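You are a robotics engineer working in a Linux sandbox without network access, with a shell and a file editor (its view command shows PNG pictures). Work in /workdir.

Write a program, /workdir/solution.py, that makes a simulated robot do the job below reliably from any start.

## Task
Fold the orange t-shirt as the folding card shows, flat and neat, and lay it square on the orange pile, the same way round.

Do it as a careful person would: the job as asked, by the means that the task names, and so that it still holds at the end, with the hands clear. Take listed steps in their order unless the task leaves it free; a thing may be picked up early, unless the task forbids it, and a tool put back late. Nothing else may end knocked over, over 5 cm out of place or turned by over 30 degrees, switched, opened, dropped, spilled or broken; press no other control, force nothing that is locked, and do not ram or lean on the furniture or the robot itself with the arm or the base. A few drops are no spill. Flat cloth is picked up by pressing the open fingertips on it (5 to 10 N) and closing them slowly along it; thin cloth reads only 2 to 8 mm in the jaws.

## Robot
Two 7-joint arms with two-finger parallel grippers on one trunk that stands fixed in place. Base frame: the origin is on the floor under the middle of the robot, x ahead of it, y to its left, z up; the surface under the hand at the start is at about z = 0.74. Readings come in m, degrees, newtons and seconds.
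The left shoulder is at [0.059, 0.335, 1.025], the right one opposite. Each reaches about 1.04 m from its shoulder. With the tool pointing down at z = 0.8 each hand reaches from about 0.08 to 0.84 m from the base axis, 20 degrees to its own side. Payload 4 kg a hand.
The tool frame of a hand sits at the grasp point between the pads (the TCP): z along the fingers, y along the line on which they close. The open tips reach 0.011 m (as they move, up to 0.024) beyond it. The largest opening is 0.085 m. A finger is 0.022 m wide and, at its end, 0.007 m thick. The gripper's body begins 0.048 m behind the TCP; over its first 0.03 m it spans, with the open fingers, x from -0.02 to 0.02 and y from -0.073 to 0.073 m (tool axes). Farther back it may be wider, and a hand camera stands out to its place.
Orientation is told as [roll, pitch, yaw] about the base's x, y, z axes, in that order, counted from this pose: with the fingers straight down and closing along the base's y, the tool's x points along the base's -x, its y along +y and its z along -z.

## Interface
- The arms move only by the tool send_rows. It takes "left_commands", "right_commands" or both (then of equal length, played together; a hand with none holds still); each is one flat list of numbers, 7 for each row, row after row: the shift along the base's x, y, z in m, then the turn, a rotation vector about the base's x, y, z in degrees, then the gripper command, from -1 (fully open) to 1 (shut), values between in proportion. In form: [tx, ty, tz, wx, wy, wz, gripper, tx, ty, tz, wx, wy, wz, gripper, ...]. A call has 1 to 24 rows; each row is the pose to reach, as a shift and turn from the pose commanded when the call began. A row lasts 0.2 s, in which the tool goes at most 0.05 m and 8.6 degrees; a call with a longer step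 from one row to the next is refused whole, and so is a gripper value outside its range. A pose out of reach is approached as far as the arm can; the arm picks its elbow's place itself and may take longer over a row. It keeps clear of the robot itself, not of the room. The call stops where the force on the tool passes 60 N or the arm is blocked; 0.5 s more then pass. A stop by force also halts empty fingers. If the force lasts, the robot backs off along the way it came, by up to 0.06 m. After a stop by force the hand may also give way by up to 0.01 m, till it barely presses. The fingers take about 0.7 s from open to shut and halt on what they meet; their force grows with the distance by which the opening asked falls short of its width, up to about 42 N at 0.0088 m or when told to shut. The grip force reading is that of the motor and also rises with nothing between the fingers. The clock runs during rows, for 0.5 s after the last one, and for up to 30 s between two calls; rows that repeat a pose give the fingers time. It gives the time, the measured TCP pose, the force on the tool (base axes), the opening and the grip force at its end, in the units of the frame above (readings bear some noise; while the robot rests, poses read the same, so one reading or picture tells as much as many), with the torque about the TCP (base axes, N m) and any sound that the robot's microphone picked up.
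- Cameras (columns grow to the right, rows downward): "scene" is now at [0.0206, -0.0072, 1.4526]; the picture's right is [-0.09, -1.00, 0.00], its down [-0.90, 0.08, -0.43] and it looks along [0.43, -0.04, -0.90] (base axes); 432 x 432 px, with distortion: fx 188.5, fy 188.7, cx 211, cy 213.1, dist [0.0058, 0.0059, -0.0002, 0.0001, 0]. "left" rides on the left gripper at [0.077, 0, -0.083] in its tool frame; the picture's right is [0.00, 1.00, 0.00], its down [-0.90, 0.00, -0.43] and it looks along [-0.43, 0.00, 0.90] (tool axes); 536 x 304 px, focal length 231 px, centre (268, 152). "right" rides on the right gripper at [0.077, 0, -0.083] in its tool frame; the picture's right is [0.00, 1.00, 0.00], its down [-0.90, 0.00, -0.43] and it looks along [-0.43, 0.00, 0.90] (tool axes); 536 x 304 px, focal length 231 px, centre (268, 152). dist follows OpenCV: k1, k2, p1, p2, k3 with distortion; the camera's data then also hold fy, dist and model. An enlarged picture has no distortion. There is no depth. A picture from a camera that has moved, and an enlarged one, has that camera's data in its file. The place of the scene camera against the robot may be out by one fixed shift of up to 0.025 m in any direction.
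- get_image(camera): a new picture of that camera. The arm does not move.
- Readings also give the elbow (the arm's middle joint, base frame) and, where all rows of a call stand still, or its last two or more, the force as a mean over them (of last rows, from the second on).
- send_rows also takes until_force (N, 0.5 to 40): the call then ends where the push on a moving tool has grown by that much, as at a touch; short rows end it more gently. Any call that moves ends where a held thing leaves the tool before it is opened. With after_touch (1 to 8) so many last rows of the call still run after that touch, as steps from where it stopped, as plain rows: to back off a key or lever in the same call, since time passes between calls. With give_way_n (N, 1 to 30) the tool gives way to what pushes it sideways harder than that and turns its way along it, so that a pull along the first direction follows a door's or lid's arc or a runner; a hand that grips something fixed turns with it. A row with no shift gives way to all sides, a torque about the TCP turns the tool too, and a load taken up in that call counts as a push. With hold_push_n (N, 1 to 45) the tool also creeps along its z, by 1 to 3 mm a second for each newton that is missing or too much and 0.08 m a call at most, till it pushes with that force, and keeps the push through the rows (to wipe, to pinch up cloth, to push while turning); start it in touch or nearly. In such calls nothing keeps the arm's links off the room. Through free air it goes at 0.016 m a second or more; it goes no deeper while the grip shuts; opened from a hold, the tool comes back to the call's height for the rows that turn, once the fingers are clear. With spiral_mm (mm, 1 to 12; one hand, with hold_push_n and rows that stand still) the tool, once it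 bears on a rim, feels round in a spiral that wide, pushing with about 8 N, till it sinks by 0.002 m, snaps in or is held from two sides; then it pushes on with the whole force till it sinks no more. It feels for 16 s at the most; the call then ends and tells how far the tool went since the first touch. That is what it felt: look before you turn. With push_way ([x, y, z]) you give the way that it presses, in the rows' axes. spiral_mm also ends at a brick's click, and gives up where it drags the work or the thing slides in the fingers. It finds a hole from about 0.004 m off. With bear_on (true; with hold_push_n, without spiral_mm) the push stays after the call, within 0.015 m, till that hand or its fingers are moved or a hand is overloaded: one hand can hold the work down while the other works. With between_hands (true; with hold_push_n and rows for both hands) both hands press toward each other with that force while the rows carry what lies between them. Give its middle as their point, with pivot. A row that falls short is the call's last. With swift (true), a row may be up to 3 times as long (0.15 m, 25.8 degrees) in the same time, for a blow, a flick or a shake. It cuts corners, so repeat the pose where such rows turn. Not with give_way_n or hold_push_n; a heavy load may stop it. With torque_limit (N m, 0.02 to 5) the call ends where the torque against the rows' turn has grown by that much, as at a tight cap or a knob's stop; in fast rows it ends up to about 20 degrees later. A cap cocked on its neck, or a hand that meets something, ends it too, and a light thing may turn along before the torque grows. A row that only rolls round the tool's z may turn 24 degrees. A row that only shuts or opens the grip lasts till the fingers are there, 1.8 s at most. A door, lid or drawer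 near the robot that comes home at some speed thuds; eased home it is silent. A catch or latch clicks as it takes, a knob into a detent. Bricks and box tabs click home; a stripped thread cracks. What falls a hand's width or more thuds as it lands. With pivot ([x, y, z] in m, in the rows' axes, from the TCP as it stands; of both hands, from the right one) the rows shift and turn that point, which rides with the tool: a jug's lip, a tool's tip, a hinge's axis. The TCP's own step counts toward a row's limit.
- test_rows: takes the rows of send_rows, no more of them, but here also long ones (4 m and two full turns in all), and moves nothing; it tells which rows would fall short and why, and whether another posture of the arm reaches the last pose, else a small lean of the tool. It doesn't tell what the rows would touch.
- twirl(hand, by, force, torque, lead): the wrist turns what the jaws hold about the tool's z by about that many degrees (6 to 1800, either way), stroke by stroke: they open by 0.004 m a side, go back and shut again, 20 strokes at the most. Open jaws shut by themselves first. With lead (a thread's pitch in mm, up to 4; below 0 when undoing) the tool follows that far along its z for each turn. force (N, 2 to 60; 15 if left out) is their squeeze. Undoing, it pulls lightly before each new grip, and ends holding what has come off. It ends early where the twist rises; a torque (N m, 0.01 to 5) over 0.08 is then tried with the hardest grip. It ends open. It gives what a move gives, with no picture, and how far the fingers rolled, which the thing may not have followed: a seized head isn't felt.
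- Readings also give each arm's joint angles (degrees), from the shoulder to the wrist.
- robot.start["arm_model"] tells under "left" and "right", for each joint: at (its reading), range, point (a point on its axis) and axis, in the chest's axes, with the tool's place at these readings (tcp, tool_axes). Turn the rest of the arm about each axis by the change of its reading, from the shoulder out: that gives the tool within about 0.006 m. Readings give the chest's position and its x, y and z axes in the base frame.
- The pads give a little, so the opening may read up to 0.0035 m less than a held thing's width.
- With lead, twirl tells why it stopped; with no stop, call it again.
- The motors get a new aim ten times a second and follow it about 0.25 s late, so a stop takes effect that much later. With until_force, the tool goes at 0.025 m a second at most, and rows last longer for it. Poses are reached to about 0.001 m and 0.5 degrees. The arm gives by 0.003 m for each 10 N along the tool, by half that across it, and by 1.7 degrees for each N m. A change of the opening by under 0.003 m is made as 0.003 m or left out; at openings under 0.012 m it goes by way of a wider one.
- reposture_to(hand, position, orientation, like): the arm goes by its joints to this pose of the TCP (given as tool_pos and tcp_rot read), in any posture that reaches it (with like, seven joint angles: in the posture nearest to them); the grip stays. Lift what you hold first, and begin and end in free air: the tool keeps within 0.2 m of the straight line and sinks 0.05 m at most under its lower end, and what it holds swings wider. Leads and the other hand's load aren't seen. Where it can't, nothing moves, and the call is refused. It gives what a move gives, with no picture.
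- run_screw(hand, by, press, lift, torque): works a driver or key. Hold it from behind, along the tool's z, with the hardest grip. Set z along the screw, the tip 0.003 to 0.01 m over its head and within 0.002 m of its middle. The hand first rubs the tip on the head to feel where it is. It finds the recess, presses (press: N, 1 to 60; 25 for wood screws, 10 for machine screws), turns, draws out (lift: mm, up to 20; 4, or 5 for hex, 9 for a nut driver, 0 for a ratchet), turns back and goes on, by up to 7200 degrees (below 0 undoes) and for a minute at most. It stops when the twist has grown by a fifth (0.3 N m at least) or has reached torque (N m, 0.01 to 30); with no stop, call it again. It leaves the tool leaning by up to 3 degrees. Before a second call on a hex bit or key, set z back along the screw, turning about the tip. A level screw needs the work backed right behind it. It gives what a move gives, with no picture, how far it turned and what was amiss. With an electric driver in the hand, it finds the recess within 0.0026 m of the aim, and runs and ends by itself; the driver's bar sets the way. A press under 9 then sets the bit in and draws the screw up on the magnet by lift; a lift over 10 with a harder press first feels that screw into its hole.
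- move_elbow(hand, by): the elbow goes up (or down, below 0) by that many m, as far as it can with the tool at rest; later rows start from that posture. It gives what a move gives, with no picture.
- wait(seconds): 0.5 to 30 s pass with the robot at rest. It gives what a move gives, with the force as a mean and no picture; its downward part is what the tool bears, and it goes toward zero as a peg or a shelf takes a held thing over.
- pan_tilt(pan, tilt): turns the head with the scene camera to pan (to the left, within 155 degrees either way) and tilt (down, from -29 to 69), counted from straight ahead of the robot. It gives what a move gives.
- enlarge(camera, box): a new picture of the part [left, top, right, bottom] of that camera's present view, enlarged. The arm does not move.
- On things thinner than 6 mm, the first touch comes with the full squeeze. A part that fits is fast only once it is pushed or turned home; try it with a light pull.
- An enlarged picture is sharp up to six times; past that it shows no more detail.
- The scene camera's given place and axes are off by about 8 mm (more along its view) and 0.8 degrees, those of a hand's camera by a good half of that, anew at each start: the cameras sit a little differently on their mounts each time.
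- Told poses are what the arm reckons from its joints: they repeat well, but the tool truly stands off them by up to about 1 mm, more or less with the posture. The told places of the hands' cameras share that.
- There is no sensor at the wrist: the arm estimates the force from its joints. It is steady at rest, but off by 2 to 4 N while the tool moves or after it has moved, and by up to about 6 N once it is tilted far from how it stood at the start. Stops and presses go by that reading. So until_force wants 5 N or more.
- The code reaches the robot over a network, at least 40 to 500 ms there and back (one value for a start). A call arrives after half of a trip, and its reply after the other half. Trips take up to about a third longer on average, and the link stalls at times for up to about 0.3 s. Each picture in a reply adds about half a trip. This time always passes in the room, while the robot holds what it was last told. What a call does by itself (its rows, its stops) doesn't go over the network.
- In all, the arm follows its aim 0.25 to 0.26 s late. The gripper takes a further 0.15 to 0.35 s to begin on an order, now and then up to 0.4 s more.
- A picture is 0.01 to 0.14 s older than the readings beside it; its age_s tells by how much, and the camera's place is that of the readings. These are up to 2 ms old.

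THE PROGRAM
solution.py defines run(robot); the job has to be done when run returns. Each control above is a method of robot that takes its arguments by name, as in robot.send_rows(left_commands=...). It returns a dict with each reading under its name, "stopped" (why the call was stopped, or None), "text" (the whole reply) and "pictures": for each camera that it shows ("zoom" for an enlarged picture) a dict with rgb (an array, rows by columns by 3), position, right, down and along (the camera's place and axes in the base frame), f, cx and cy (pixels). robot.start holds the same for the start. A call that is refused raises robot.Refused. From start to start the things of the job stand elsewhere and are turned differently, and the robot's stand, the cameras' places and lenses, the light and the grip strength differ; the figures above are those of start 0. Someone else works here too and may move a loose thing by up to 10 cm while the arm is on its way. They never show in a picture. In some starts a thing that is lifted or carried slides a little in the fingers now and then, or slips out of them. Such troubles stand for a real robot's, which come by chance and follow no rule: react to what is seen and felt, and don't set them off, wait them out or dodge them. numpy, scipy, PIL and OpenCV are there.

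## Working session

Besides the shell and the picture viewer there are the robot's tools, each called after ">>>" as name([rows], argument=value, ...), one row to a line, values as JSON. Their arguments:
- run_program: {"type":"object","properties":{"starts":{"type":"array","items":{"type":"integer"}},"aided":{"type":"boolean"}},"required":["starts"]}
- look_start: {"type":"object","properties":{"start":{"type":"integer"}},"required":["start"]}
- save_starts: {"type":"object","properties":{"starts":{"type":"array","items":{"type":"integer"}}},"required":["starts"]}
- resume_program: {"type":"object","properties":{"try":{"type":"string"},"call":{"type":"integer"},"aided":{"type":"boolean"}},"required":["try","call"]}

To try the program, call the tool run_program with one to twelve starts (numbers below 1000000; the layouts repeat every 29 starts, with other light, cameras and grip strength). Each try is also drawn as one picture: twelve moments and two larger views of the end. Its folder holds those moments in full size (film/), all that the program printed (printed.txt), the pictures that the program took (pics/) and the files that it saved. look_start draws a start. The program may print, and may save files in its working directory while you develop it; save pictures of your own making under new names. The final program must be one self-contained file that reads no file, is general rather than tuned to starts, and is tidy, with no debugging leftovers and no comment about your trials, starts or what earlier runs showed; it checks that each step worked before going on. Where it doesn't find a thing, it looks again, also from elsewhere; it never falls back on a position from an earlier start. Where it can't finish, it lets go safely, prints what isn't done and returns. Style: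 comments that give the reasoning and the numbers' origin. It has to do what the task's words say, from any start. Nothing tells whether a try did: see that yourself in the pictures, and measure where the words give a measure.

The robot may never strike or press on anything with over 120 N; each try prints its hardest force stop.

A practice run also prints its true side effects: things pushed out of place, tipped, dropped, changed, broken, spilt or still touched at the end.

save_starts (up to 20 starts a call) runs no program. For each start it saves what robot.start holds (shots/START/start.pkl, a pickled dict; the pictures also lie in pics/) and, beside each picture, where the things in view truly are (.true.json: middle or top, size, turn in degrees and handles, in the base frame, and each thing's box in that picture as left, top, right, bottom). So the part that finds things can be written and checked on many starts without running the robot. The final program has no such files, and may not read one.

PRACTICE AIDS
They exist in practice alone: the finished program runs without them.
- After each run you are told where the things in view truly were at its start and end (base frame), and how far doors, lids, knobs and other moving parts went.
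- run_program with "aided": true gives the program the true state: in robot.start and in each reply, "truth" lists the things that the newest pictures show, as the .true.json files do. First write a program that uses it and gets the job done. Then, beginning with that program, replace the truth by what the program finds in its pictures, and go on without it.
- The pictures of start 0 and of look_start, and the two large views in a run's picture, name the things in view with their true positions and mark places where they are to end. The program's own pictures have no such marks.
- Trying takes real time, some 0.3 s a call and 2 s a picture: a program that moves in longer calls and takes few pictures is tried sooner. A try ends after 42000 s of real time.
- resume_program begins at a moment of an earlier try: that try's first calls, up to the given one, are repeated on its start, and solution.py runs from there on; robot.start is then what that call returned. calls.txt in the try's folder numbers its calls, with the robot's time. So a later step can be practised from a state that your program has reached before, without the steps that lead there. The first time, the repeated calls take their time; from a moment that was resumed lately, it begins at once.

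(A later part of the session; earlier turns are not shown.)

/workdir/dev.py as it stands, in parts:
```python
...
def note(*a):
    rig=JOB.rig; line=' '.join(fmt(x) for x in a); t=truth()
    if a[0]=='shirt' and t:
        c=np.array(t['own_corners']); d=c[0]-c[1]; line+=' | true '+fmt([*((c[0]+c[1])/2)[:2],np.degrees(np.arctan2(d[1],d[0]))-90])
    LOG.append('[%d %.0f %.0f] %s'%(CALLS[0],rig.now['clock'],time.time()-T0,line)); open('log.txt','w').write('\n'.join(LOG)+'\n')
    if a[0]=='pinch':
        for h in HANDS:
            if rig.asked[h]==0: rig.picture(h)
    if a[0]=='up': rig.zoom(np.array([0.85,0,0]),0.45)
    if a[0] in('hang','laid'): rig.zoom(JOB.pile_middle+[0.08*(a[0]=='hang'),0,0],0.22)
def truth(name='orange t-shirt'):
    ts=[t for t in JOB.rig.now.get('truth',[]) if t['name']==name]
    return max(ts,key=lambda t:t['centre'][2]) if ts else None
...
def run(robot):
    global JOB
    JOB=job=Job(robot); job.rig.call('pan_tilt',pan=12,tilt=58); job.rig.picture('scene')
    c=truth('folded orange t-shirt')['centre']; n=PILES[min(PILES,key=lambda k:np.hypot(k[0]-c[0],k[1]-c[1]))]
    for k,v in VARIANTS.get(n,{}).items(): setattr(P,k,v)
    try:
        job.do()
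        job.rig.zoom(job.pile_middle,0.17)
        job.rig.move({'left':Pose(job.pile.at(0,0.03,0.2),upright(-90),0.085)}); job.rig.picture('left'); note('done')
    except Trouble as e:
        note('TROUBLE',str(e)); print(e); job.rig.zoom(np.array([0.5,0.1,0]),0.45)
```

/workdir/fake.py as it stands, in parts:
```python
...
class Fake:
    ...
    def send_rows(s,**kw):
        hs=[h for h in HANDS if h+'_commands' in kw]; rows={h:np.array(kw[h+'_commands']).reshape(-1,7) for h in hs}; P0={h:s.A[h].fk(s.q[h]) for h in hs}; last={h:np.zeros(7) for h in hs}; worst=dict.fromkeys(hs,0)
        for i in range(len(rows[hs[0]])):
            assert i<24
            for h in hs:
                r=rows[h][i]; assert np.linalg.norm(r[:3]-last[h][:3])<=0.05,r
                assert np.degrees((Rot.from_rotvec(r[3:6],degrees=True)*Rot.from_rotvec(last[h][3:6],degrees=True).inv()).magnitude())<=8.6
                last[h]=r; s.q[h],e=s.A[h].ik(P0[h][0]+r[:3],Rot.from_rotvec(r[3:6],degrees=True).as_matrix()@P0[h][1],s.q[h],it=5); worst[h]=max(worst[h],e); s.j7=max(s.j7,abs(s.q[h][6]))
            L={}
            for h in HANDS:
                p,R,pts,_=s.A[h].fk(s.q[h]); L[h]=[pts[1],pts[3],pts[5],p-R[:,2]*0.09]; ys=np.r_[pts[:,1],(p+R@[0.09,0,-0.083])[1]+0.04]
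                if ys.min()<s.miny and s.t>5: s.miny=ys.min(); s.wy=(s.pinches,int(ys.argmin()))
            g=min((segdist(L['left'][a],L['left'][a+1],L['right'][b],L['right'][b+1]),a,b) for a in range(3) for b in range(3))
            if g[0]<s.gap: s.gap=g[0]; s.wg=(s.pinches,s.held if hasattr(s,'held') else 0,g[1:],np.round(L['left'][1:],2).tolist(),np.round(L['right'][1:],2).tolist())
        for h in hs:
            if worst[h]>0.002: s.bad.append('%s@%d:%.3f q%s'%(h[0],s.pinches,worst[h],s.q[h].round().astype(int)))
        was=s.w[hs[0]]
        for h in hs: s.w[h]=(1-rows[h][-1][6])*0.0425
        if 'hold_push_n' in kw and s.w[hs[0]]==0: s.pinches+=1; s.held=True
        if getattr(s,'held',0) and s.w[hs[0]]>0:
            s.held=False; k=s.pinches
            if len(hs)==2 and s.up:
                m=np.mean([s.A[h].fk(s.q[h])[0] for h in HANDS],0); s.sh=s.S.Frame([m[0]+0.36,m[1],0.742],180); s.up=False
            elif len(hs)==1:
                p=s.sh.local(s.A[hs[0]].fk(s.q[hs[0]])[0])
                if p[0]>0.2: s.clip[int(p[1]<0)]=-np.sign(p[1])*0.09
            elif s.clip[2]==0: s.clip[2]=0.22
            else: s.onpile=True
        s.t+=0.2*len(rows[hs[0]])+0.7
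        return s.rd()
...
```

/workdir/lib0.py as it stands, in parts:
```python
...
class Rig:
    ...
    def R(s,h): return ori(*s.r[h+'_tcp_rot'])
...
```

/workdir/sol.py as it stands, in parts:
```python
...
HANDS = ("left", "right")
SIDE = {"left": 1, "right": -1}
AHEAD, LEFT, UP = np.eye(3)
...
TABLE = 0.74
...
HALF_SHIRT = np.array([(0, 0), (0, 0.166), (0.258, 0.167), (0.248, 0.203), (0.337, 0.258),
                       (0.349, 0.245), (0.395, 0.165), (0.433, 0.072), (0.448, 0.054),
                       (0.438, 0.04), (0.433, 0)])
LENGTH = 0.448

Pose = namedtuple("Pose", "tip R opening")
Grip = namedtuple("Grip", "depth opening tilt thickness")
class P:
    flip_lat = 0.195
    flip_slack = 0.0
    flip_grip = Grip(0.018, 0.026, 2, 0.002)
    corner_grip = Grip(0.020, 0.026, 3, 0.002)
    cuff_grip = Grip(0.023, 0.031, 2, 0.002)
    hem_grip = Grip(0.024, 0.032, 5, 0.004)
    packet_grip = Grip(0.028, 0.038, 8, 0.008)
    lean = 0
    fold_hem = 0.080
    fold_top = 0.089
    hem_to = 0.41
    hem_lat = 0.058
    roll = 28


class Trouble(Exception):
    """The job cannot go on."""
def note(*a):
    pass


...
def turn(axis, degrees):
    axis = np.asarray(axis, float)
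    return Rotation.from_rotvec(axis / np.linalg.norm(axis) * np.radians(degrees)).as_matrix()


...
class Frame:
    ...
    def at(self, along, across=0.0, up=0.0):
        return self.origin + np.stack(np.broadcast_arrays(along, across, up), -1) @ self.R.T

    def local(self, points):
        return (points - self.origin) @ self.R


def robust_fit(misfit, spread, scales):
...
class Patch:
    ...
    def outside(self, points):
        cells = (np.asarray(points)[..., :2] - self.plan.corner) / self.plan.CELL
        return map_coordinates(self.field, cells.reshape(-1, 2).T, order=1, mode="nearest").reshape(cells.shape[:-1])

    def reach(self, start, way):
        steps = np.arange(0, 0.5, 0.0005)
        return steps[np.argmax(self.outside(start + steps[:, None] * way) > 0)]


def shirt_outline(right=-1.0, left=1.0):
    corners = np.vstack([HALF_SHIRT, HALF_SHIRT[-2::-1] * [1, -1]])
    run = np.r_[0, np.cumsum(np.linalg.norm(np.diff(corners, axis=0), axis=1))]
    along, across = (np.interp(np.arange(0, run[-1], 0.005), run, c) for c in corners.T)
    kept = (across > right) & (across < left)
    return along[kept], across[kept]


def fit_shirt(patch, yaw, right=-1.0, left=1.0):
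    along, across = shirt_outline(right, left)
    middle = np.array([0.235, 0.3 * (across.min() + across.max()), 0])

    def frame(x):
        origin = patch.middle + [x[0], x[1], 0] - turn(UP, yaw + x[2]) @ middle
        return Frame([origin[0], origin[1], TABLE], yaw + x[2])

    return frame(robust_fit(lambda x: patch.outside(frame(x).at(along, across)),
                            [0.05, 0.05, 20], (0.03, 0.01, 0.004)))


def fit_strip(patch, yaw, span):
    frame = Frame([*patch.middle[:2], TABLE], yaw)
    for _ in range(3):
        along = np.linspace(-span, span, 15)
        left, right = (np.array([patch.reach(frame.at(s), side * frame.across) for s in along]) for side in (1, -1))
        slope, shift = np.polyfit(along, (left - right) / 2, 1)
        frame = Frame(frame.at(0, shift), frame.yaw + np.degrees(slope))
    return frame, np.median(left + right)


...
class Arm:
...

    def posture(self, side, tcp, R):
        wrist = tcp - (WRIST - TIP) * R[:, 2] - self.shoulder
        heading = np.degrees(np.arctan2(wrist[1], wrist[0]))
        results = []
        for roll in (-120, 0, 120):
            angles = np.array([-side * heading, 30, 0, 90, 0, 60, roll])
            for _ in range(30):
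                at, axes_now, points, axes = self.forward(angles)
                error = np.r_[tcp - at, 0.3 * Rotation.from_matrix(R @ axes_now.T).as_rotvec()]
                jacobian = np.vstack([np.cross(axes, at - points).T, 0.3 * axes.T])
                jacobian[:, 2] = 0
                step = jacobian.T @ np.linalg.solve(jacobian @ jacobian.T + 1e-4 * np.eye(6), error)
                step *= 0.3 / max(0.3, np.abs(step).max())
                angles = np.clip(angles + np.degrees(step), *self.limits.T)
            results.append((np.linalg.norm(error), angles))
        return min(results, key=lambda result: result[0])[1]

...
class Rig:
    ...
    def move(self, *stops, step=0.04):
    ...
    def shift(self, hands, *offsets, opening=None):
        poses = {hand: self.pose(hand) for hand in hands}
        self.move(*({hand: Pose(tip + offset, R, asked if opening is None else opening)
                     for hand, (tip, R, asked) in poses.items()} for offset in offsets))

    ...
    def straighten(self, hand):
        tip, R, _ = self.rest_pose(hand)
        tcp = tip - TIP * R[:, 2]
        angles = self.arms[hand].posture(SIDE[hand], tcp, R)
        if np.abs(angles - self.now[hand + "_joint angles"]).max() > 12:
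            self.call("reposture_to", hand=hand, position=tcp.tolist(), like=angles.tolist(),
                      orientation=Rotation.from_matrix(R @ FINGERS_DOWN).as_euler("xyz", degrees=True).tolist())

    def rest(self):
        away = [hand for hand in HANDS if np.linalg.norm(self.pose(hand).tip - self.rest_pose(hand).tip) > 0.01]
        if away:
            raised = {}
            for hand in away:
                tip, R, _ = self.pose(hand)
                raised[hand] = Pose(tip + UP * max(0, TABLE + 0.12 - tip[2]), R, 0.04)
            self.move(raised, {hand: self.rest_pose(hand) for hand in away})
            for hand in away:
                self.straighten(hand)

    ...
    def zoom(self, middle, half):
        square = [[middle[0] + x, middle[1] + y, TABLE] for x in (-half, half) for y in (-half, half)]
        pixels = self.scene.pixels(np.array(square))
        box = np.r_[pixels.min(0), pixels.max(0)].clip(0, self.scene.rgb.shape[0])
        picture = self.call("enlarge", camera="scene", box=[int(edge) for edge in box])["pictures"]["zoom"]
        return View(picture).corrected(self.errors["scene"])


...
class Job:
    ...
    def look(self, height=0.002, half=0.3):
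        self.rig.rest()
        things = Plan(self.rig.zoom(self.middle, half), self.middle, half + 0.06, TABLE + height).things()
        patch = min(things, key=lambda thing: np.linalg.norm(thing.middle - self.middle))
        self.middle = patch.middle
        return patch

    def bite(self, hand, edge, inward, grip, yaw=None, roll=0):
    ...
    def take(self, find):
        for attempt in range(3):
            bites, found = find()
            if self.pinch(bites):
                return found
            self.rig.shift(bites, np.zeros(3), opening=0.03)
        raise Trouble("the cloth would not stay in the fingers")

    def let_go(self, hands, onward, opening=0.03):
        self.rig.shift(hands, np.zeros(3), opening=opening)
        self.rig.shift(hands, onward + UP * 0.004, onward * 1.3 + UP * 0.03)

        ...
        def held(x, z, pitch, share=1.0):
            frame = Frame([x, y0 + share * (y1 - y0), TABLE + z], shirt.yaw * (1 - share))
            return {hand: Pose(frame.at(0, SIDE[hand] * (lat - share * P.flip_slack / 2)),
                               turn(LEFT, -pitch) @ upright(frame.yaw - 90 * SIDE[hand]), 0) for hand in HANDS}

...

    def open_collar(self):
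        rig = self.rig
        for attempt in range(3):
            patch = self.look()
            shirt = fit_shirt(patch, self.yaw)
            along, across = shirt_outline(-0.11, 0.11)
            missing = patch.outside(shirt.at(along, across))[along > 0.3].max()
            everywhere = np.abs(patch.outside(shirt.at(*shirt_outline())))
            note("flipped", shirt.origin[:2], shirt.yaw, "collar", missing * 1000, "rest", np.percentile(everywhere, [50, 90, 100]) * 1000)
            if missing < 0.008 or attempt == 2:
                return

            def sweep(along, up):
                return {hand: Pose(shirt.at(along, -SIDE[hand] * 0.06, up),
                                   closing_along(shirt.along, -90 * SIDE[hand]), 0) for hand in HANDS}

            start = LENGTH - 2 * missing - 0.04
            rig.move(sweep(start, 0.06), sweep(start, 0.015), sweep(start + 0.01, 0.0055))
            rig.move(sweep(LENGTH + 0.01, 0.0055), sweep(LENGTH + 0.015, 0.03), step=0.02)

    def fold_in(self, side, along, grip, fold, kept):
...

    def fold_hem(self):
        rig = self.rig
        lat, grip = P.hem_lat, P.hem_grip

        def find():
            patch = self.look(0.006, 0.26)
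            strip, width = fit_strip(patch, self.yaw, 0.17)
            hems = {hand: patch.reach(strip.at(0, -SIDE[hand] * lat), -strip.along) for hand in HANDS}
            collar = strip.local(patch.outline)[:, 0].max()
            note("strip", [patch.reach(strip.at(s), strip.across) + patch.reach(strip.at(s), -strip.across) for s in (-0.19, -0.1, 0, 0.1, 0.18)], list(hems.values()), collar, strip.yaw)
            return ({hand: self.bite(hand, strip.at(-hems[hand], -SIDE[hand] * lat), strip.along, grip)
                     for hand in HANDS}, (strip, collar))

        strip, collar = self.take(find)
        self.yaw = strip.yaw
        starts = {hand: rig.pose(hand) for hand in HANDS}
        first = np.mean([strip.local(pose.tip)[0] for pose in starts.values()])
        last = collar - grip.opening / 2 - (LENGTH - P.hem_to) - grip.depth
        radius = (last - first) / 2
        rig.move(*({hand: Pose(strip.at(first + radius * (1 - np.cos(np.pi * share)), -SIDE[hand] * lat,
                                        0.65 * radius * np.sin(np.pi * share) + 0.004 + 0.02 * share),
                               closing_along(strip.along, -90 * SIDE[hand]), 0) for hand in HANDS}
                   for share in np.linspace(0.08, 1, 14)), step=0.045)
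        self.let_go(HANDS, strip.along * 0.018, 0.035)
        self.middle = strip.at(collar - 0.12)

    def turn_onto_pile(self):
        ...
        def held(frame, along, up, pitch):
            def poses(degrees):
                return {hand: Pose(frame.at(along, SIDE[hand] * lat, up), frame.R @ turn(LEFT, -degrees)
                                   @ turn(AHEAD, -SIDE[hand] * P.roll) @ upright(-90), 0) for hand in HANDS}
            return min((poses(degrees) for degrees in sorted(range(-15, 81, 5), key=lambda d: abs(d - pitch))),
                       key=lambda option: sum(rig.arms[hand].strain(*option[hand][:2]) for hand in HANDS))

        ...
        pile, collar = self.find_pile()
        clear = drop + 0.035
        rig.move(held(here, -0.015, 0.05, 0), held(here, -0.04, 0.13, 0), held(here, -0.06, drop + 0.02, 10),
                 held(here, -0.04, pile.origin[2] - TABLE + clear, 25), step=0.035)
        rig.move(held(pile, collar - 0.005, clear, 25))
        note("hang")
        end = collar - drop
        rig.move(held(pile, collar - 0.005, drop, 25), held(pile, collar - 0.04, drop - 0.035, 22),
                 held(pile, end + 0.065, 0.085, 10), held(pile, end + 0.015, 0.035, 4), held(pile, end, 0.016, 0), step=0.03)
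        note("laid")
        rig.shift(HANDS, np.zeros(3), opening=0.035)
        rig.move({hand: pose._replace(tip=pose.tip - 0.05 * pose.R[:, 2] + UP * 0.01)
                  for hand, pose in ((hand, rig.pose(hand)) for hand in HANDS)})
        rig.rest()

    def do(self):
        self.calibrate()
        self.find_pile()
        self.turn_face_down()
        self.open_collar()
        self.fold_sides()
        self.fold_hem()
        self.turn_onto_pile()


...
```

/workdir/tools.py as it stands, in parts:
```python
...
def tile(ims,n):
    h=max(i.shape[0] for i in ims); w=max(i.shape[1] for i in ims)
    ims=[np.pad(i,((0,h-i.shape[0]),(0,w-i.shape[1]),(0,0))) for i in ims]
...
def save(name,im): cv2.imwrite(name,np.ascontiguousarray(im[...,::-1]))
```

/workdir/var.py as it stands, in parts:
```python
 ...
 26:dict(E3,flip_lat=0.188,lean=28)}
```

View /workdir/v/a.png

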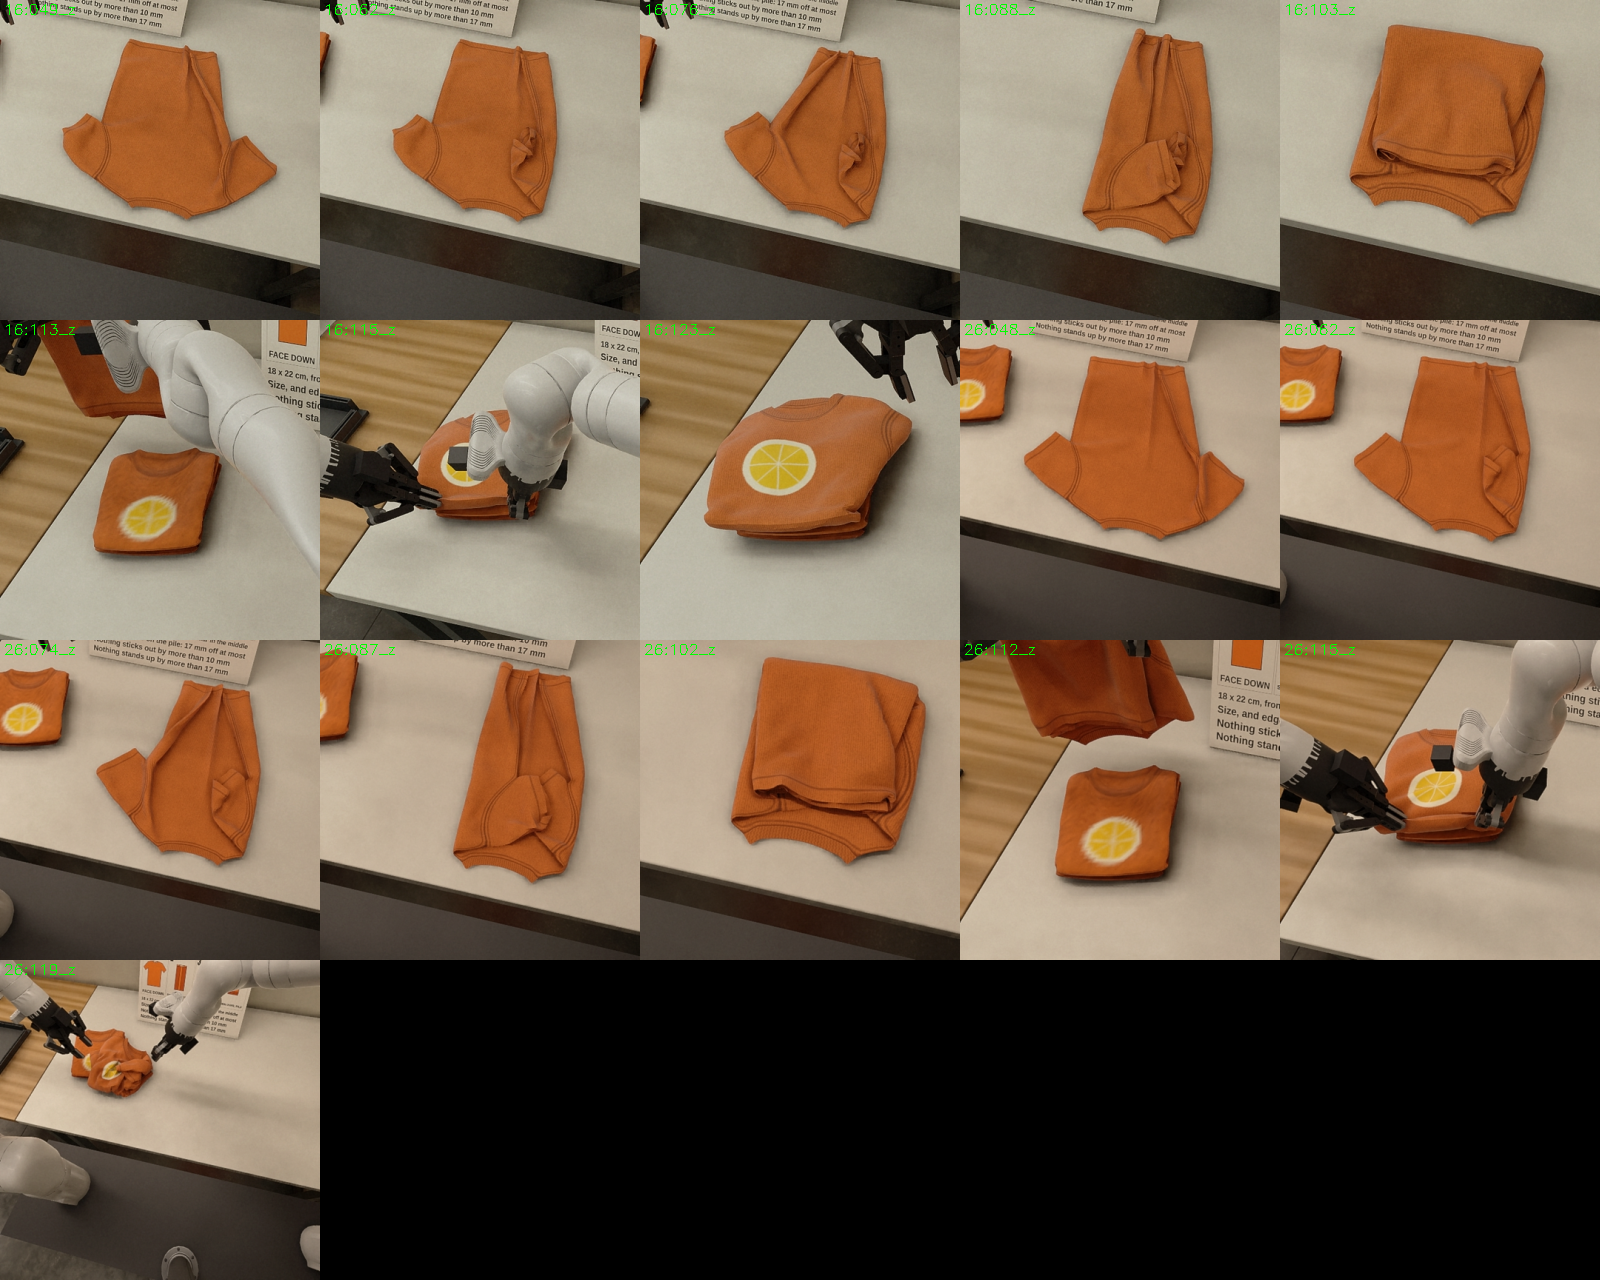

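View /workdir/v/b.png

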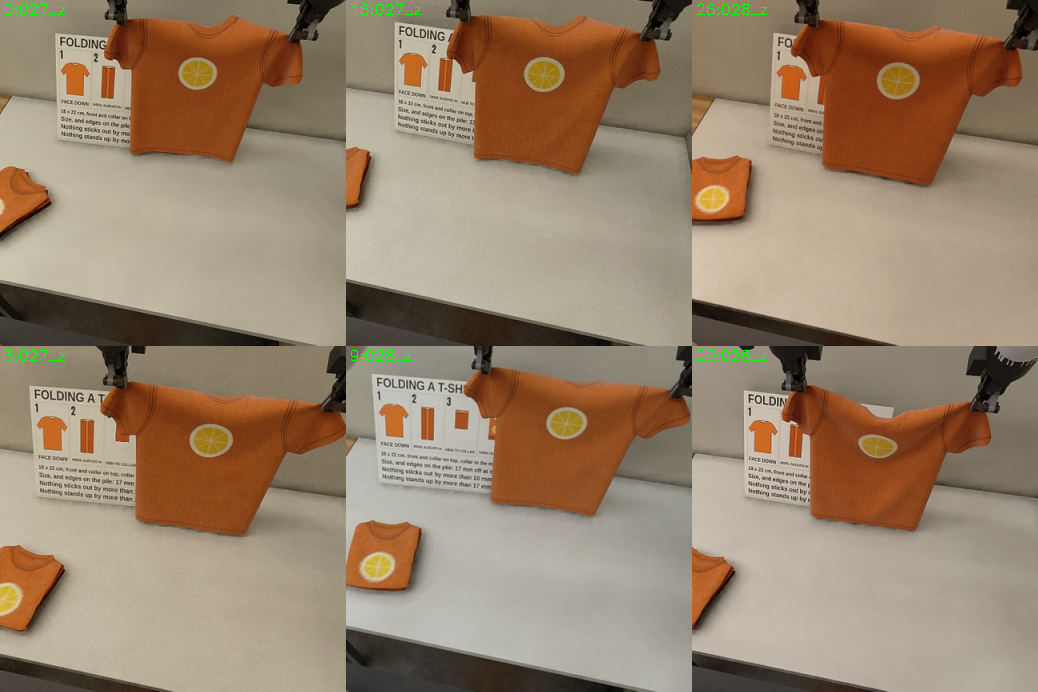

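```bash
cd /workdir && tail -8 runs/009_start26/calls.txt; ls runs/009_start26/film; python3 - <<'E'
from tools import *
import glob
fs=sorted(glob.glob('/workdir/runs/009_start26/film/*.png'))
ims=[cv2.imread(f)[...,::-1] for f in fs[-3:]]+[cv2.imread('/workdir/runs/009_start26/pics/119_zoom.png')[...,::-1],cv2.imread('/workdir/runs/009_start26/pics/115_zoom.png')[...,::-1],cv2.imread(sorted(glob.glob('/workdir/runs/009_start16/pics/*left.png'))[-1])[...,::-1]]
ims=[cv2.resize(i,None,fx=520/i.shape[1],fy=520/i.shape[1]) for i in ims]
save('/workdir/v/a.png',tile(ims,3))
E
```

```text
87 207.3 s send_rows
88 207.7 s enlarge
89 211.8 s send_rows
90 212.3 s enlarge
91 216.0 s send_rows
92 217.3 s send_rows
93 220.0 s send_rows
94 220.4 s enlarge
00_0s.png
01_18s.png
02_35s.png
03_56s.png
04_68s.png
05_85s.png
06_99s.png
07_121s.png
08_139s.png
09_167s.png
10_188s.png
11_221s.png
```

View /workdir/v/a.png

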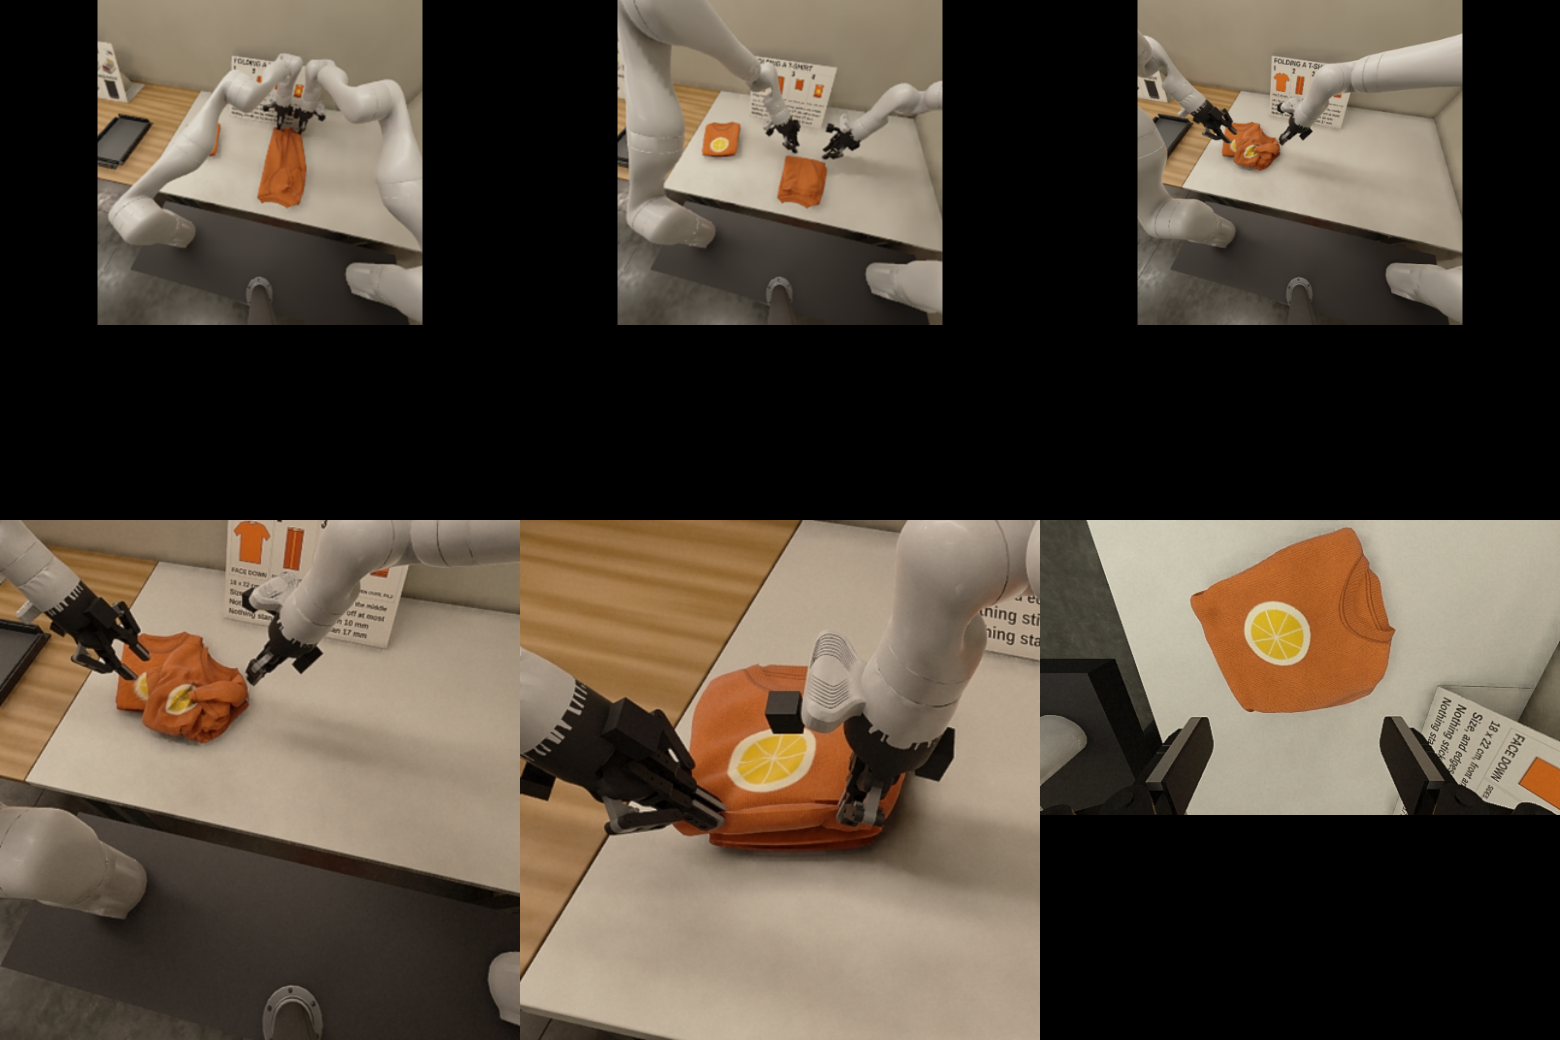

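```bash
cd /workdir && python3 - <<'E'
s=open('sol.py').read()
# outline model: clipped, centroid start
a=s.index('def shirt_outline'); b=s.index('def fit_strip')
s=s[:a]+'''def shirt_outline(right=-1.0, left=1.0):
    corners = np.vstack([HALF_SHIRT, HALF_SHIRT[-2::-1] * [1, -1]])
    run = np.r_[0, np.cumsum(np.linalg.norm(np.diff(corners, axis=0), axis=1))]
    along, across = (np.interp(np.arange(0, run[-1], 0.005), run, c) for c in corners.T)
    return along, across.clip(right, left)


def fit_shirt(patch, yaw, right=-1.0, left=1.0):
    along, across = shirt_outline(right, left)
    moments = cv2.moments(np.c_[along, across].astype(np.float32))
    middle = np.array([moments["m10"], moments["m01"], 0]) / moments["m00"]

    def fitted(start, used, scales):
        def frame(x):
            centre = start.at(*middle) + [x[0], x[1], 0]
            return Frame(centre - turn(UP, start.yaw + x[2]) @ middle, start.yaw + x[2])
        return frame(robust_fit(lambda x: patch.outside(frame(x).at(along[used], across[used])), [0.05, 0.05, 20], scales))

    rough = fitted(Frame([*patch.middle[:2], TABLE] - turn(UP, yaw) @ middle, yaw), along > -1, (0.03, 0.01))
    return fitted(rough, (across > right) & (across < left) & (np.abs(across) < 0.17), (0.006, 0.003))


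'''+s[b:]
s=s.replace('''    def reach(self, start, way):''','''    def farthest(self, way, near):
        rim = self.outline[np.linalg.norm(self.outline - near, axis=1) < 0.06]
        if not len(rim):
            raise Trouble("a corner of the shirt is not where its shape says")
        return rim[rim @ way > (rim @ way).max() - 0.002 * np.linalg.norm(way)].mean(0)

    def reach(self, start, way):''')
# side fold
a=s.index('    def open_collar'); b=s.index('    def fold_hem')
s=s[:a]+'''    def fold_side(self, side, limits):
        rig = self.rig
        own, other = HANDS[::-side]
        far, near = (own, other) if P.own_far else (other, own)
        grips = {far: P.corner_grip, near: P.cuff_grip}
        places = {far: (0.018, 0.166), near: (0.333, 0.257)}
        folds = {far: P.fold_hem, near: P.fold_top}

        def find():
            patch = self.look()
            shirt = fit_shirt(patch, self.yaw, *limits)
            out = side * shirt.across
            misfit = patch.outside(shirt.at(*shirt_outline(*limits)))
            corner = shirt.local(patch.farthest(out - shirt.along, shirt.at(0, side * 0.166)))[0] + 0.018
            edges = {far: shirt.at(corner, side * (0.12 + patch.reach(shirt.at(corner + 0.005, side * 0.12), out))),
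                     near: patch.farthest(out + 0.3 * shirt.along, shirt.at(0.337, side * 0.258)) - 0.004 * shirt.along}
            note("side", shirt.origin[:2], shirt.yaw, "fit", np.percentile(np.abs(misfit), [50, 90, 100]) * 1000, "at", shirt.local(edges[far])[:2], shirt.local(edges[near])[:2])
            if misfit[np.abs(shirt_outline()[1]) < 0.06].max() > 0.03:
                raise Trouble("the collar lies folded over")
            return {hand: self.bite(hand, edges[hand], -out, grips[hand], 180, -20 * (hand == far)) for hand in HANDS}, shirt

        shirt = self.take(find)
        self.yaw = shirt.yaw
        starts = {hand: rig.pose(hand) for hand in HANDS}
        path = []
        for share in np.linspace(0.1, 1, 12):
            path.append({})
            for hand, (along, edge) in places.items():
                grip = grips[hand]
                radius = edge - grip.depth - folds[hand] - 0.0025
                first = edge - grip.depth + grip.opening / 2
                astray = (starts[hand].tip - shirt.at(along, side * first)) * [1, 1, 0]
                tip = shirt.at(along, side * (first - radius * (1 - np.cos(np.pi * share))),
                               0.7 * radius * np.sin(np.pi * share) + 0.002 + 0.012 * share) + astray * (1 - share)
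                lean = P.lean * share * (hand == other)
                path[-1][hand] = Pose(tip, turn(shirt.along, side * lean) @ starts[hand].R, 0)
        rig.move(*path)
        note("over")
        self.let_go(HANDS, -side * shirt.across * P.wipe)
        self.middle = shirt.at(0.235)

    def fold_sides(self):
        self.fold_side(1, (-1, 1))
        self.fold_side(-1, (-1, 0.09))

'''+s[b:]
s=s.replace("        self.open_collar()\n","").replace("    lean = 0\n","    lean = 0\n    own_far = True\n    wipe = 0.018\n    stretch_top = 0\n")
s=s.replace("def posture(self, side, tcp, R):","def posture(self, side, tcp, R, lean):").replace("[-side * heading, 30, 0, 90, 0, 60, roll]","[-side * heading, 30, lean, 90, 0, 60, roll]")
s=s.replace("posture(SIDE[hand], tcp, R)","posture(SIDE[hand], tcp, R, ELBOW_LEAN[hand])").replace("LENGTH = 0.448\n","LENGTH = 0.448\nELBOW_LEAN = {\"left\": -20, \"right\": 5}\n")
s=s.replace("hem_to = 0.41","hem_to = 0.45").replace("flip_lat = 0.195","flip_lat = 0.185").replace("fold_hem = 0.080","fold_hem = 0.083").replace("fold_top = 0.089","fold_top = 0.087")
s=s.replace('''        rig.shift(HANDS, np.zeros(3), opening=0.035)
        rig.move({hand: pose._replace(tip=pose.tip - 0.05 * pose.R[:, 2] + UP * 0.01)
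                  for hand, pose in ((hand, rig.pose(hand)) for hand in HANDS)})
''','''        rig.shift(HANDS, np.zeros(3), opening=0.045)
        poses = {hand: rig.pose(hand) for hand in HANDS}
        rig.move(*({hand: pose._replace(tip=pose.tip - back * pose.R[:, 2] + UP * up) for hand, pose in poses.items()}
                   for back, up in ((0.04, 0.005), (0.09, 0.04))), step=0.02)
        note("laid")
''').replace("held(pile, end, 0.016, 0)","held(pile, end, 0.022, 0)")
s=s.replace("raised[hand] = Pose(tip + UP * max(0, TABLE + 0.12 - tip[2]), R, 0.04)","raised[hand] = Pose(tip + UP * max(0, TABLE + 0.14 - tip[2]), R, 0.04)")
open('sol.py','w').write(s)
E
for of in True False; do for lean in 0 25; do echo "own_far $of lean $lean"; echo "VARIANTS={n:dict(own_far=$of,lean=$lean) for n in range(29)}" > var.py; cat sol.py dev.py var.py > solution.py; sed -i 's/^            elif len(hs)==1:/            elif s.clip[0]==-1:\n                s.clip[int(s.clip[1]==1)]=0.09 if s.clip[1]==1 else -0.09\n            elif len(hs)==1:/' fake.py; python3 fake.py 0 3 13 20 22 28 2>&1 | cut -c1-330; git checkout fake.py 2>/dev/null; python3 - <<'E'
s=open('/workdir/fake.py').read()
blk="            elif s.clip[0]==-1:\n                s.clip[int(s.clip[1]==1)]=0.09 if s.clip[1]==1 else -0.09\n"
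while blk+blk in s: s=s.replace(blk+blk,blk)
open('/workdir/fake.py','w').write(s)
E
done; done
```

```text
own_far True lean 0
0 miny -0.393 gap 0.081 j7 149 t 106 pinches 5 (5, 3) (2, True, (1, 1), [[0.3, 0.12, 1.31], [0.38, -0.15, 1.18], [0.38, -0.14, 0.96]], [[0.36, -0.21, 1.3], [0.58, -0.13, 1.1], [0.66, -0.12, 0.9]])
3 miny -0.417 gap 0.109 j7 162 t 111 pinches 5 (5, 3) (2, True, (1, 1), [[0.27, 0.09, 1.3], [0.31, -0.2, 1.18], [0.31, -0.19, 0.96]], [[0.32, -0.23, 1.34], [0.51, -0.18, 1.1], [0.59, -0.16, 0.9]])
13 miny -0.394 gap 0.070 j7 142 t 108 pinches 5 (5, 3) (2, True, (2, 1), [[0.31, 0.09, 1.27], [0.41, -0.18, 1.17], [0.41, -0.18, 0.95]], [[0.37, -0.23, 1.29], [0.61, -0.14, 1.1], [0.69, -0.13, 0.89]])
20 miny -0.389 gap 0.106 j7 159 t 111 pinches 5 (5, 3) (2, True, (1, 1), [[0.27, 0.13, 1.33], [0.31, -0.15, 1.18], [0.31, -0.14, 0.96]], [[0.32, -0.2, 1.33], [0.51, -0.13, 1.1], [0.59, -0.12, 0.9]])
22 miny -0.478 gap 0.044 j7 159 t 109 pinches 5 (5, 3) (1, False, (1, 0), [[0.14, -0.07, 1.13], [0.17, -0.37, 1.06], [0.33, -0.39, 0.91]], [[0.35, -0.34, 1.33], [0.61, -0.32, 1.14], [0.68, -0.31, 0.93]])
28 miny -0.392 gap 0.087 j7 158 t 111 pinches 5 (5, 3) (2, True, (1, 1), [[0.29, 0.13, 1.31], [0.37, -0.15, 1.18], [0.37, -0.14, 0.96]], [[0.34, -0.21, 1.31], [0.56, -0.13, 1.1], [0.64, -0.12, 0.9]])
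own_far True lean 25
0 miny -0.383 gap 0.096 j7 149 t 106 pinches 5 (5, 3) (2, True, (2, 1), [[0.3, 0.1, 1.28], [0.38, -0.18, 1.15], [0.38, -0.19, 0.93]], [[0.36, -0.23, 1.3], [0.58, -0.16, 1.09], [0.66, -0.14, 0.88]])
3 miny -0.417 gap 0.112 j7 161 t 117 pinches 5 (5, 3) 
13 miny -0.380 gap 0.085 j7 142 t 111 pinches 5 (5, 3) (2, True, (1, 1), [[0.32, 0.1, 1.27], [0.41, -0.18, 1.15], [0.41, -0.19, 0.93]], [[0.38, -0.23, 1.28], [0.61, -0.16, 1.09], [0.69, -0.14, 0.88]])
20 miny -0.389 gap 0.111 j7 157 t 117 pinches 5 (5, 3) 
22 miny -0.478 gap 0.044 j7 175 t 112 pinches 5 (5, 3) (1, False, (1, 0), [[0.14, -0.07, 1.13], [0.17, -0.37, 1.06], [0.33, -0.39, 0.91]], [[0.35, -0.34, 1.33], [0.61, -0.32, 1.14], [0.68, -0.31, 0.93]]) l@2:0.076 q[  38   69  -47  125  133   85 -175] l@2:0.004 q[  34   65  -51  130  131   86 -174]
28 miny -0.392 gap 0.102 j7 158 t 117 pinches 5 (5, 3) (1, False, (1, 1), [[0.29, 0.1, 1.28], [0.38, -0.19, 1.18], [0.38, -0.18, 0.96]], [[0.31, -0.25, 1.35], [0.55, -0.19, 1.16], [0.62, -0.18, 0.95]])
own_far False lean 0
0 miny -0.393 gap 0.058 j7 149 t 109 pinches 5 (5, 3) (3, False, (2, 1), [[0.27, 0.2, 1.37], [0.38, -0.05, 1.21], [0.38, -0.06, 0.99]], [[0.33, -0.15, 1.29], [0.56, 0.03, 1.18], [0.65, 0.02, 0.98]])
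3 miny -0.417 gap 0.099 j7 161 t 111 pinches 5 (5, 3) (3, False, (1, 1), [[0.25, 0.17, 1.36], [0.31, -0.1, 1.21], [0.31, -0.11, 0.99]], [[0.29, -0.18, 1.34], [0.51, -0.02, 1.19], [0.59, -0.03, 0.99]])
13 miny -0.394 gap 0.033 j7 142 t 107 pinches 5 (5, 3) (3, False, (1, 1), [[0.28, 0.2, 1.36], [0.41, -0.05, 1.21], [0.41, -0.06, 0.99]], [[0.32, -0.12, 1.29], [0.56, 0.03, 1.17], [0.67, 0.02, 0.98]])
20 miny -0.389 gap 0.096 j7 158 t 111 pinches 5 (5, 3) (3, False, (1, 1), [[0.24, 0.2, 1.38], [0.31, -0.05, 1.21], [0.31, -0.06, 0.99]], [[0.3, -0.15, 1.32], [0.51, 0.03, 1.19], [0.59, 0.02, 0.99]])
22 miny -0.449 gap 0.006 j7 151 t 109 pinches 5 (5, 3) (2, False, (1, 2), [[0.22, 0.02, 1.26], [0.41, -0.1, 1.05], [0.61, -0.12, 0.94]], [[0.2, -0.24, 1.41], [0.41, -0.11, 1.22], [0.41, -0.1, 1.0]])
28 miny -0.392 gap 0.071 j7 158 t 111 pinches 5 (5, 3) (3, False, (1, 1), [[0.26, 0.2, 1.37], [0.37, -0.05, 1.21], [0.37, -0.06, 0.99]], [[0.33, -0.15, 1.3], [0.56, 0.03, 1.19], [0.64, 0.02, 0.99]])
own_far False lean 25
0 miny -0.393 gap 0.116 j7 153 t 109 pinches 5 (5, 3) 
3 miny -0.417 gap 0.116 j7 160 t 117 pinches 5 (5, 3) 
13 miny -0.394 gap 0.114 j7 142 t 110 pinches 5 (5, 3) 
20 miny -0.389 gap 0.116 j7 157 t 117 pinches 5 (5, 3) 
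22 miny -0.478 gap 0.020 j7 175 t 115 pinches 5 (5, 3) (2, False, (1, 2), [[0.37, 0.07, 1.14], [0.42, -0.08, 0.87], [0.62, -0.13, 0.8]], [[0.27, -0.19, 1.36], [0.41, -0.1, 1.09], [0.41, -0.09, 0.87]]) l@2:0.028 q[  43   75  -12   77  139   53 -175] l@2:0.005 q[  40   70  -14   83  141   55 -175]
28 miny -0.392 gap 0.116 j7 158 t 111 pinches 5 (5, 3) 
```

```bash
cd /workdir && python3 - <<'E'
s=open('sol.py').read()
a=s.index('    def fold_side(self'); b=s.index('    def fold_hem')
s=s[:a]+'''    def fold_in(self, side, limits, parts, leaning):
        rig = self.rig
        grips = {"hem": P.corner_grip, "cuff": P.cuff_grip}
        places = {"hem": (0.018, 0.166), "cuff": (0.333, 0.257)}
        folds = {"hem": P.fold_hem, "cuff": P.fold_top}

        def find():
            patch = self.look()
            shirt = fit_shirt(patch, self.yaw, *limits, hint=self.shirt)
            out = side * shirt.across
            misfit = patch.outside(shirt.at(*shirt_outline(*limits)))
            edges = {}
            if "hem" in parts:
                corner = shirt.local(patch.farthest(out - shirt.along, shirt.at(0, side * 0.166)))[0] + 0.018
                edges["hem"] = shirt.at(corner, side * (0.12 + patch.reach(shirt.at(corner + 0.005, side * 0.12), out)))
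            if "cuff" in parts:
                edges["cuff"] = patch.farthest(out + 0.3 * shirt.along, shirt.at(0.33, side * 0.25)) - 0.004 * shirt.along
            note("side", shirt.origin[:2], shirt.yaw, "fit", np.percentile(np.abs(misfit), [50, 90, 100]) * 1000, "at", *[shirt.local(e)[:2] for e in edges.values()])
            if misfit[np.abs(shirt_outline()[1]) < 0.06].max() > 0.03:
                raise Trouble("the collar lies folded over")
            return {hand: self.bite(hand, edges[part], -out, grips[part], 180, -20 * (part == "hem"))
                    for part, hand in parts.items()}, shirt

        shirt = self.shirt = self.take(find)
        self.yaw = shirt.yaw
        starts = {hand: rig.pose(hand) for hand in parts.values()}
        path = []
        for share in np.linspace(0.1, 1, 12 if "cuff" in parts else 7):
            path.append({})
            for part, hand in parts.items():
                grip, (along, edge) = grips[part], places[part]
                radius = edge - grip.depth - folds[part] - 0.0025
                first = edge - grip.depth + grip.opening / 2
                astray = (starts[hand].tip - shirt.at(along, side * first)) * [1, 1, 0]
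                tip = shirt.at(along + (part == "cuff") * share * P.cuff_shift, side * (first - radius * (1 - np.cos(np.pi * share))),
                               0.7 * radius * np.sin(np.pi * share) + 0.002 + 0.012 * share) + astray * (1 - share)
                lean = P.lean * share * (hand in leaning)
                path[-1][hand] = Pose(tip, turn(shirt.along, side * lean) @ starts[hand].R, 0)
        rig.move(*path)
        note("over")
        self.let_go(list(starts), -side * shirt.across * P.wipe)
        self.middle = shirt.at(0.235)

    def draw_in(self, side, limits, hand):
        rig = self.rig
        grip = P.corner_grip

        def find():
            patch = self.look()
            shirt = fit_shirt(patch, self.yaw, *limits, hint=self.shirt)
            fold = patch.reach(shirt.at(0.025), side * shirt.across)
            note("draw", shirt.origin[:2], shirt.yaw, fold)
            edge = shirt.at(0.02, side * min(0.166, 2 * fold - 0.166 + 0.005))
            return {hand: self.bite(hand, edge, side * shirt.across, grip._replace(thickness=0.004, tilt=0), 180, -20)}, (shirt, fold)

        shirt, fold = self.take(find)
        way = -side * shirt.across * 2 * (fold - P.fold_hem)
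        rig.shift([hand], 0.15 * way + UP * 0.015, 0.8 * way + UP * 0.02, way + UP * 0.01)
        self.let_go([hand], -side * shirt.across * P.wipe)

    def fold_sides(self):
        limits = [-1, 1]
        self.shirt = None
        for side in (1, -1):
            own, other = HANDS[::-side]
            after = [limits[0], 0.09] if side > 0 else [-0.09, limits[1]]
            if P.mode == "two":
                self.fold_in(side, limits, {"hem": other, "cuff": own}, [other])
            elif P.mode == "hem first":
                self.fold_in(side, limits, {"hem": own}, [own])
                self.fold_in(side, limits, {"cuff": own}, [own])
            else:
                self.fold_in(side, limits, {"cuff": own}, [own])
                self.draw_in(side, after, own)
            limits = after

'''+s[b:]
s=s.replace("def fit_shirt(patch, yaw, right=-1.0, left=1.0):","def fit_shirt(patch, yaw, right=-1.0, left=1.0, hint=None):")
s=s.replace('''    rough = fitted(Frame([*patch.middle[:2], TABLE] - turn(UP, yaw) @ middle, yaw), along > -1, (0.03, 0.01))
    return fitted(rough, (across > right) & (across < left) & (np.abs(across) < 0.17), (0.006, 0.003))
''','''    starts = [fitted(Frame([*patch.middle[:2], TABLE] - turn(UP, yaw) @ middle, yaw), along > -1, (0.03, 0.01))]
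    used = (across > right) & (across < left) & (np.abs(across) < 0.17)
    fits = [fitted(start, used, (0.008, 0.003)) for start in starts + [hint] * (hint is not None)]
    return min(fits, key=lambda fit: np.abs(patch.outside(fit.at(along[used], across[used]))).clip(0, 0.01).mean())
''')
s=s.replace("    own_far = True\n","    mode = 'two'\n    cuff_shift = 0\n").replace("    lean = 0\n","    lean = 25\n")
open('sol.py','w').write(s)
s=open('fake.py').read()
s=s.replace("            elif s.clip[0]==-1:\n","            elif s.clip[0]==-1 and len(hs)==2:\n")
open('fake.py','w').write(s)
s=open('dev.py').read()
s=s.replace("    if a[0]=='up':","    if a[0]=='over': rig.zoom(JOB.middle,0.3)\n    if a[0]=='up':").replace("if a[0] in('hang','laid'):","if a[0]=='laid' or a[0]=='hang':")
s=s.replace("    except Trouble as e:\n","    except Exception as e:\n")
s=s.replace("print(e); job.rig.zoom","job.rig.zoom").replace("note('done')","t=truth(); note('done',t['top_z'],job.pile.local(np.array(t['neck']))[:2])")
open('dev.py','w').write(s)
E
cat > var.py <<'E'
E1=dict(corner_grip=Grip(0.020,0.026,3,0.002),cuff_grip=Grip(0.023,0.031,2,0.002),hem_grip=Grip(0.024,0.032,5,0.004))
E2=dict(corner_grip=Grip(0.027,0.021,0,0.002),cuff_grip=Grip(0.032,0.022,0,0.002),hem_grip=Grip(0.032,0.026,0,0.004))
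E3=dict(corner_grip=Grip(0.022,0.025,4,0.002),cuff_grip=Grip(0.026,0.028,4,0.002),hem_grip=Grip(0.027,0.031,7,0.004))
FA=dict(flip_lat=0.184); FB=dict(flip_lat=0.19,flip_grip=Grip(0.013,0.02,3,0.002)); FC=dict(flip_lat=0.188,flip_slack=-0.006)
VARIANTS={0:dict(E3,**FA,mode='two'),3:dict(E3,**FB,mode='two',wipe=0.03),5:dict(E1,**FC,mode='two',fold_top=0.083,fold_hem=0.08),
 9:dict(E2,**FA,mode='two'),12:dict(E3,**FB,mode='two',fold_top=0.083,fold_hem=0.076),
 16:dict(E3,**FC,mode='hem first'),22:dict(E3,**FA,mode='hem first',wipe=0.03),20:dict(E1,**FB,mode='hem first',lean=0,fold_top=0.083),
 18:dict(E3,**FC,mode='cuff first'),26:dict(E1,**FA,mode='cuff first',cuff_shift=0.015),28:dict(E3,**FB,mode='cuff first',lean=0,fold_top=0.083)}
E
cat sol.py dev.py var.py > solution.py; python3 fake.py 0 3 5 9 12 16 22 20 18 26 28 2>&1 | cut -c1-250; cat log.txt
```

```text
0 miny -0.393 gap 0.116 j7 151 t 108 pinches 5 (5, 3) 
3 miny -0.417 gap 0.116 j7 159 t 117 pinches 5 (5, 3) 
5 miny -0.391 gap 0.116 j7 156 t 114 pinches 5 (5, 3) 
9 miny -0.417 gap 0.116 j7 149 t 112 pinches 5 (5, 3) 
12 miny -0.390 gap 0.116 j7 151 t 117 pinches 5 (5, 3) 
16 miny -0.393 gap 0.116 j7 152 t 141 pinches 7 (7, 3) 
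22 miny -0.478 gap 0.094 j7 149 t 137 pinches 7 (7, 3) (5, True, (1, 2), [[0.28, -0.01, 1.15], [0.41, -0.29, 1.09], [0.41, -0.22, 0.89]], [[0.2, -0.32, 1.42], [0.5, -0.3, 1.31], [0.5, -0.3, 1.09]])
20 miny -0.389 gap 0.116 j7 154 t 133 pinches 7 (7, 3) 
18 miny -0.391 gap 0.116 j7 155 t 133 pinches 7 (7, 3) 
26 miny -0.391 gap 0.116 j7 157 t 136 pinches 7 (7, 3) 
28 miny -0.392 gap 0.116 j7 158 t 133 pinches 7 (7, 3) 
[13 7 1] calibration 1.2 2.0
[16 7 1] shirt 0.273 0.032 1.1 | true 0.272 0.035 0.516
[19 12 1] pinch 4.0 4.0
[22 16 1] up
[28 25 1] side 0.695 0.001 180.4 fit 0.937 1.6 3.7 at 0.335 0.255
[31 30 1] pinch 4.0
[33 33 1] over
[39 42 2] draw 0.695 0.001 180.3 0.091
[42 47 2] pinch 4.0
[48 54 2] side 0.695 0.002 180.4 fit 1.2 2.1 2.5 at 0.334 -0.255
[51 59 2] pinch 4.0
[53 62 2] over
[58 68 2] draw 0.695 0.003 180.8 0.089
[61 73 2] pinch 4.0
[67 80 2] strip 0.180 0.180 0.179 0.179 0.180 0.217 0.216 0.227 180.5
[70 86 2] pinch 4.0 4.0
[79 100 2] packet 0.178 0.224 0.108 0.107 180.5
[82 108 3] pinch 4.0 4.0
[86 114 3] hang
[88 117 3] laid
[91 120 3] laid
[98 133 3] done 0.750 0.416 -0.314
```

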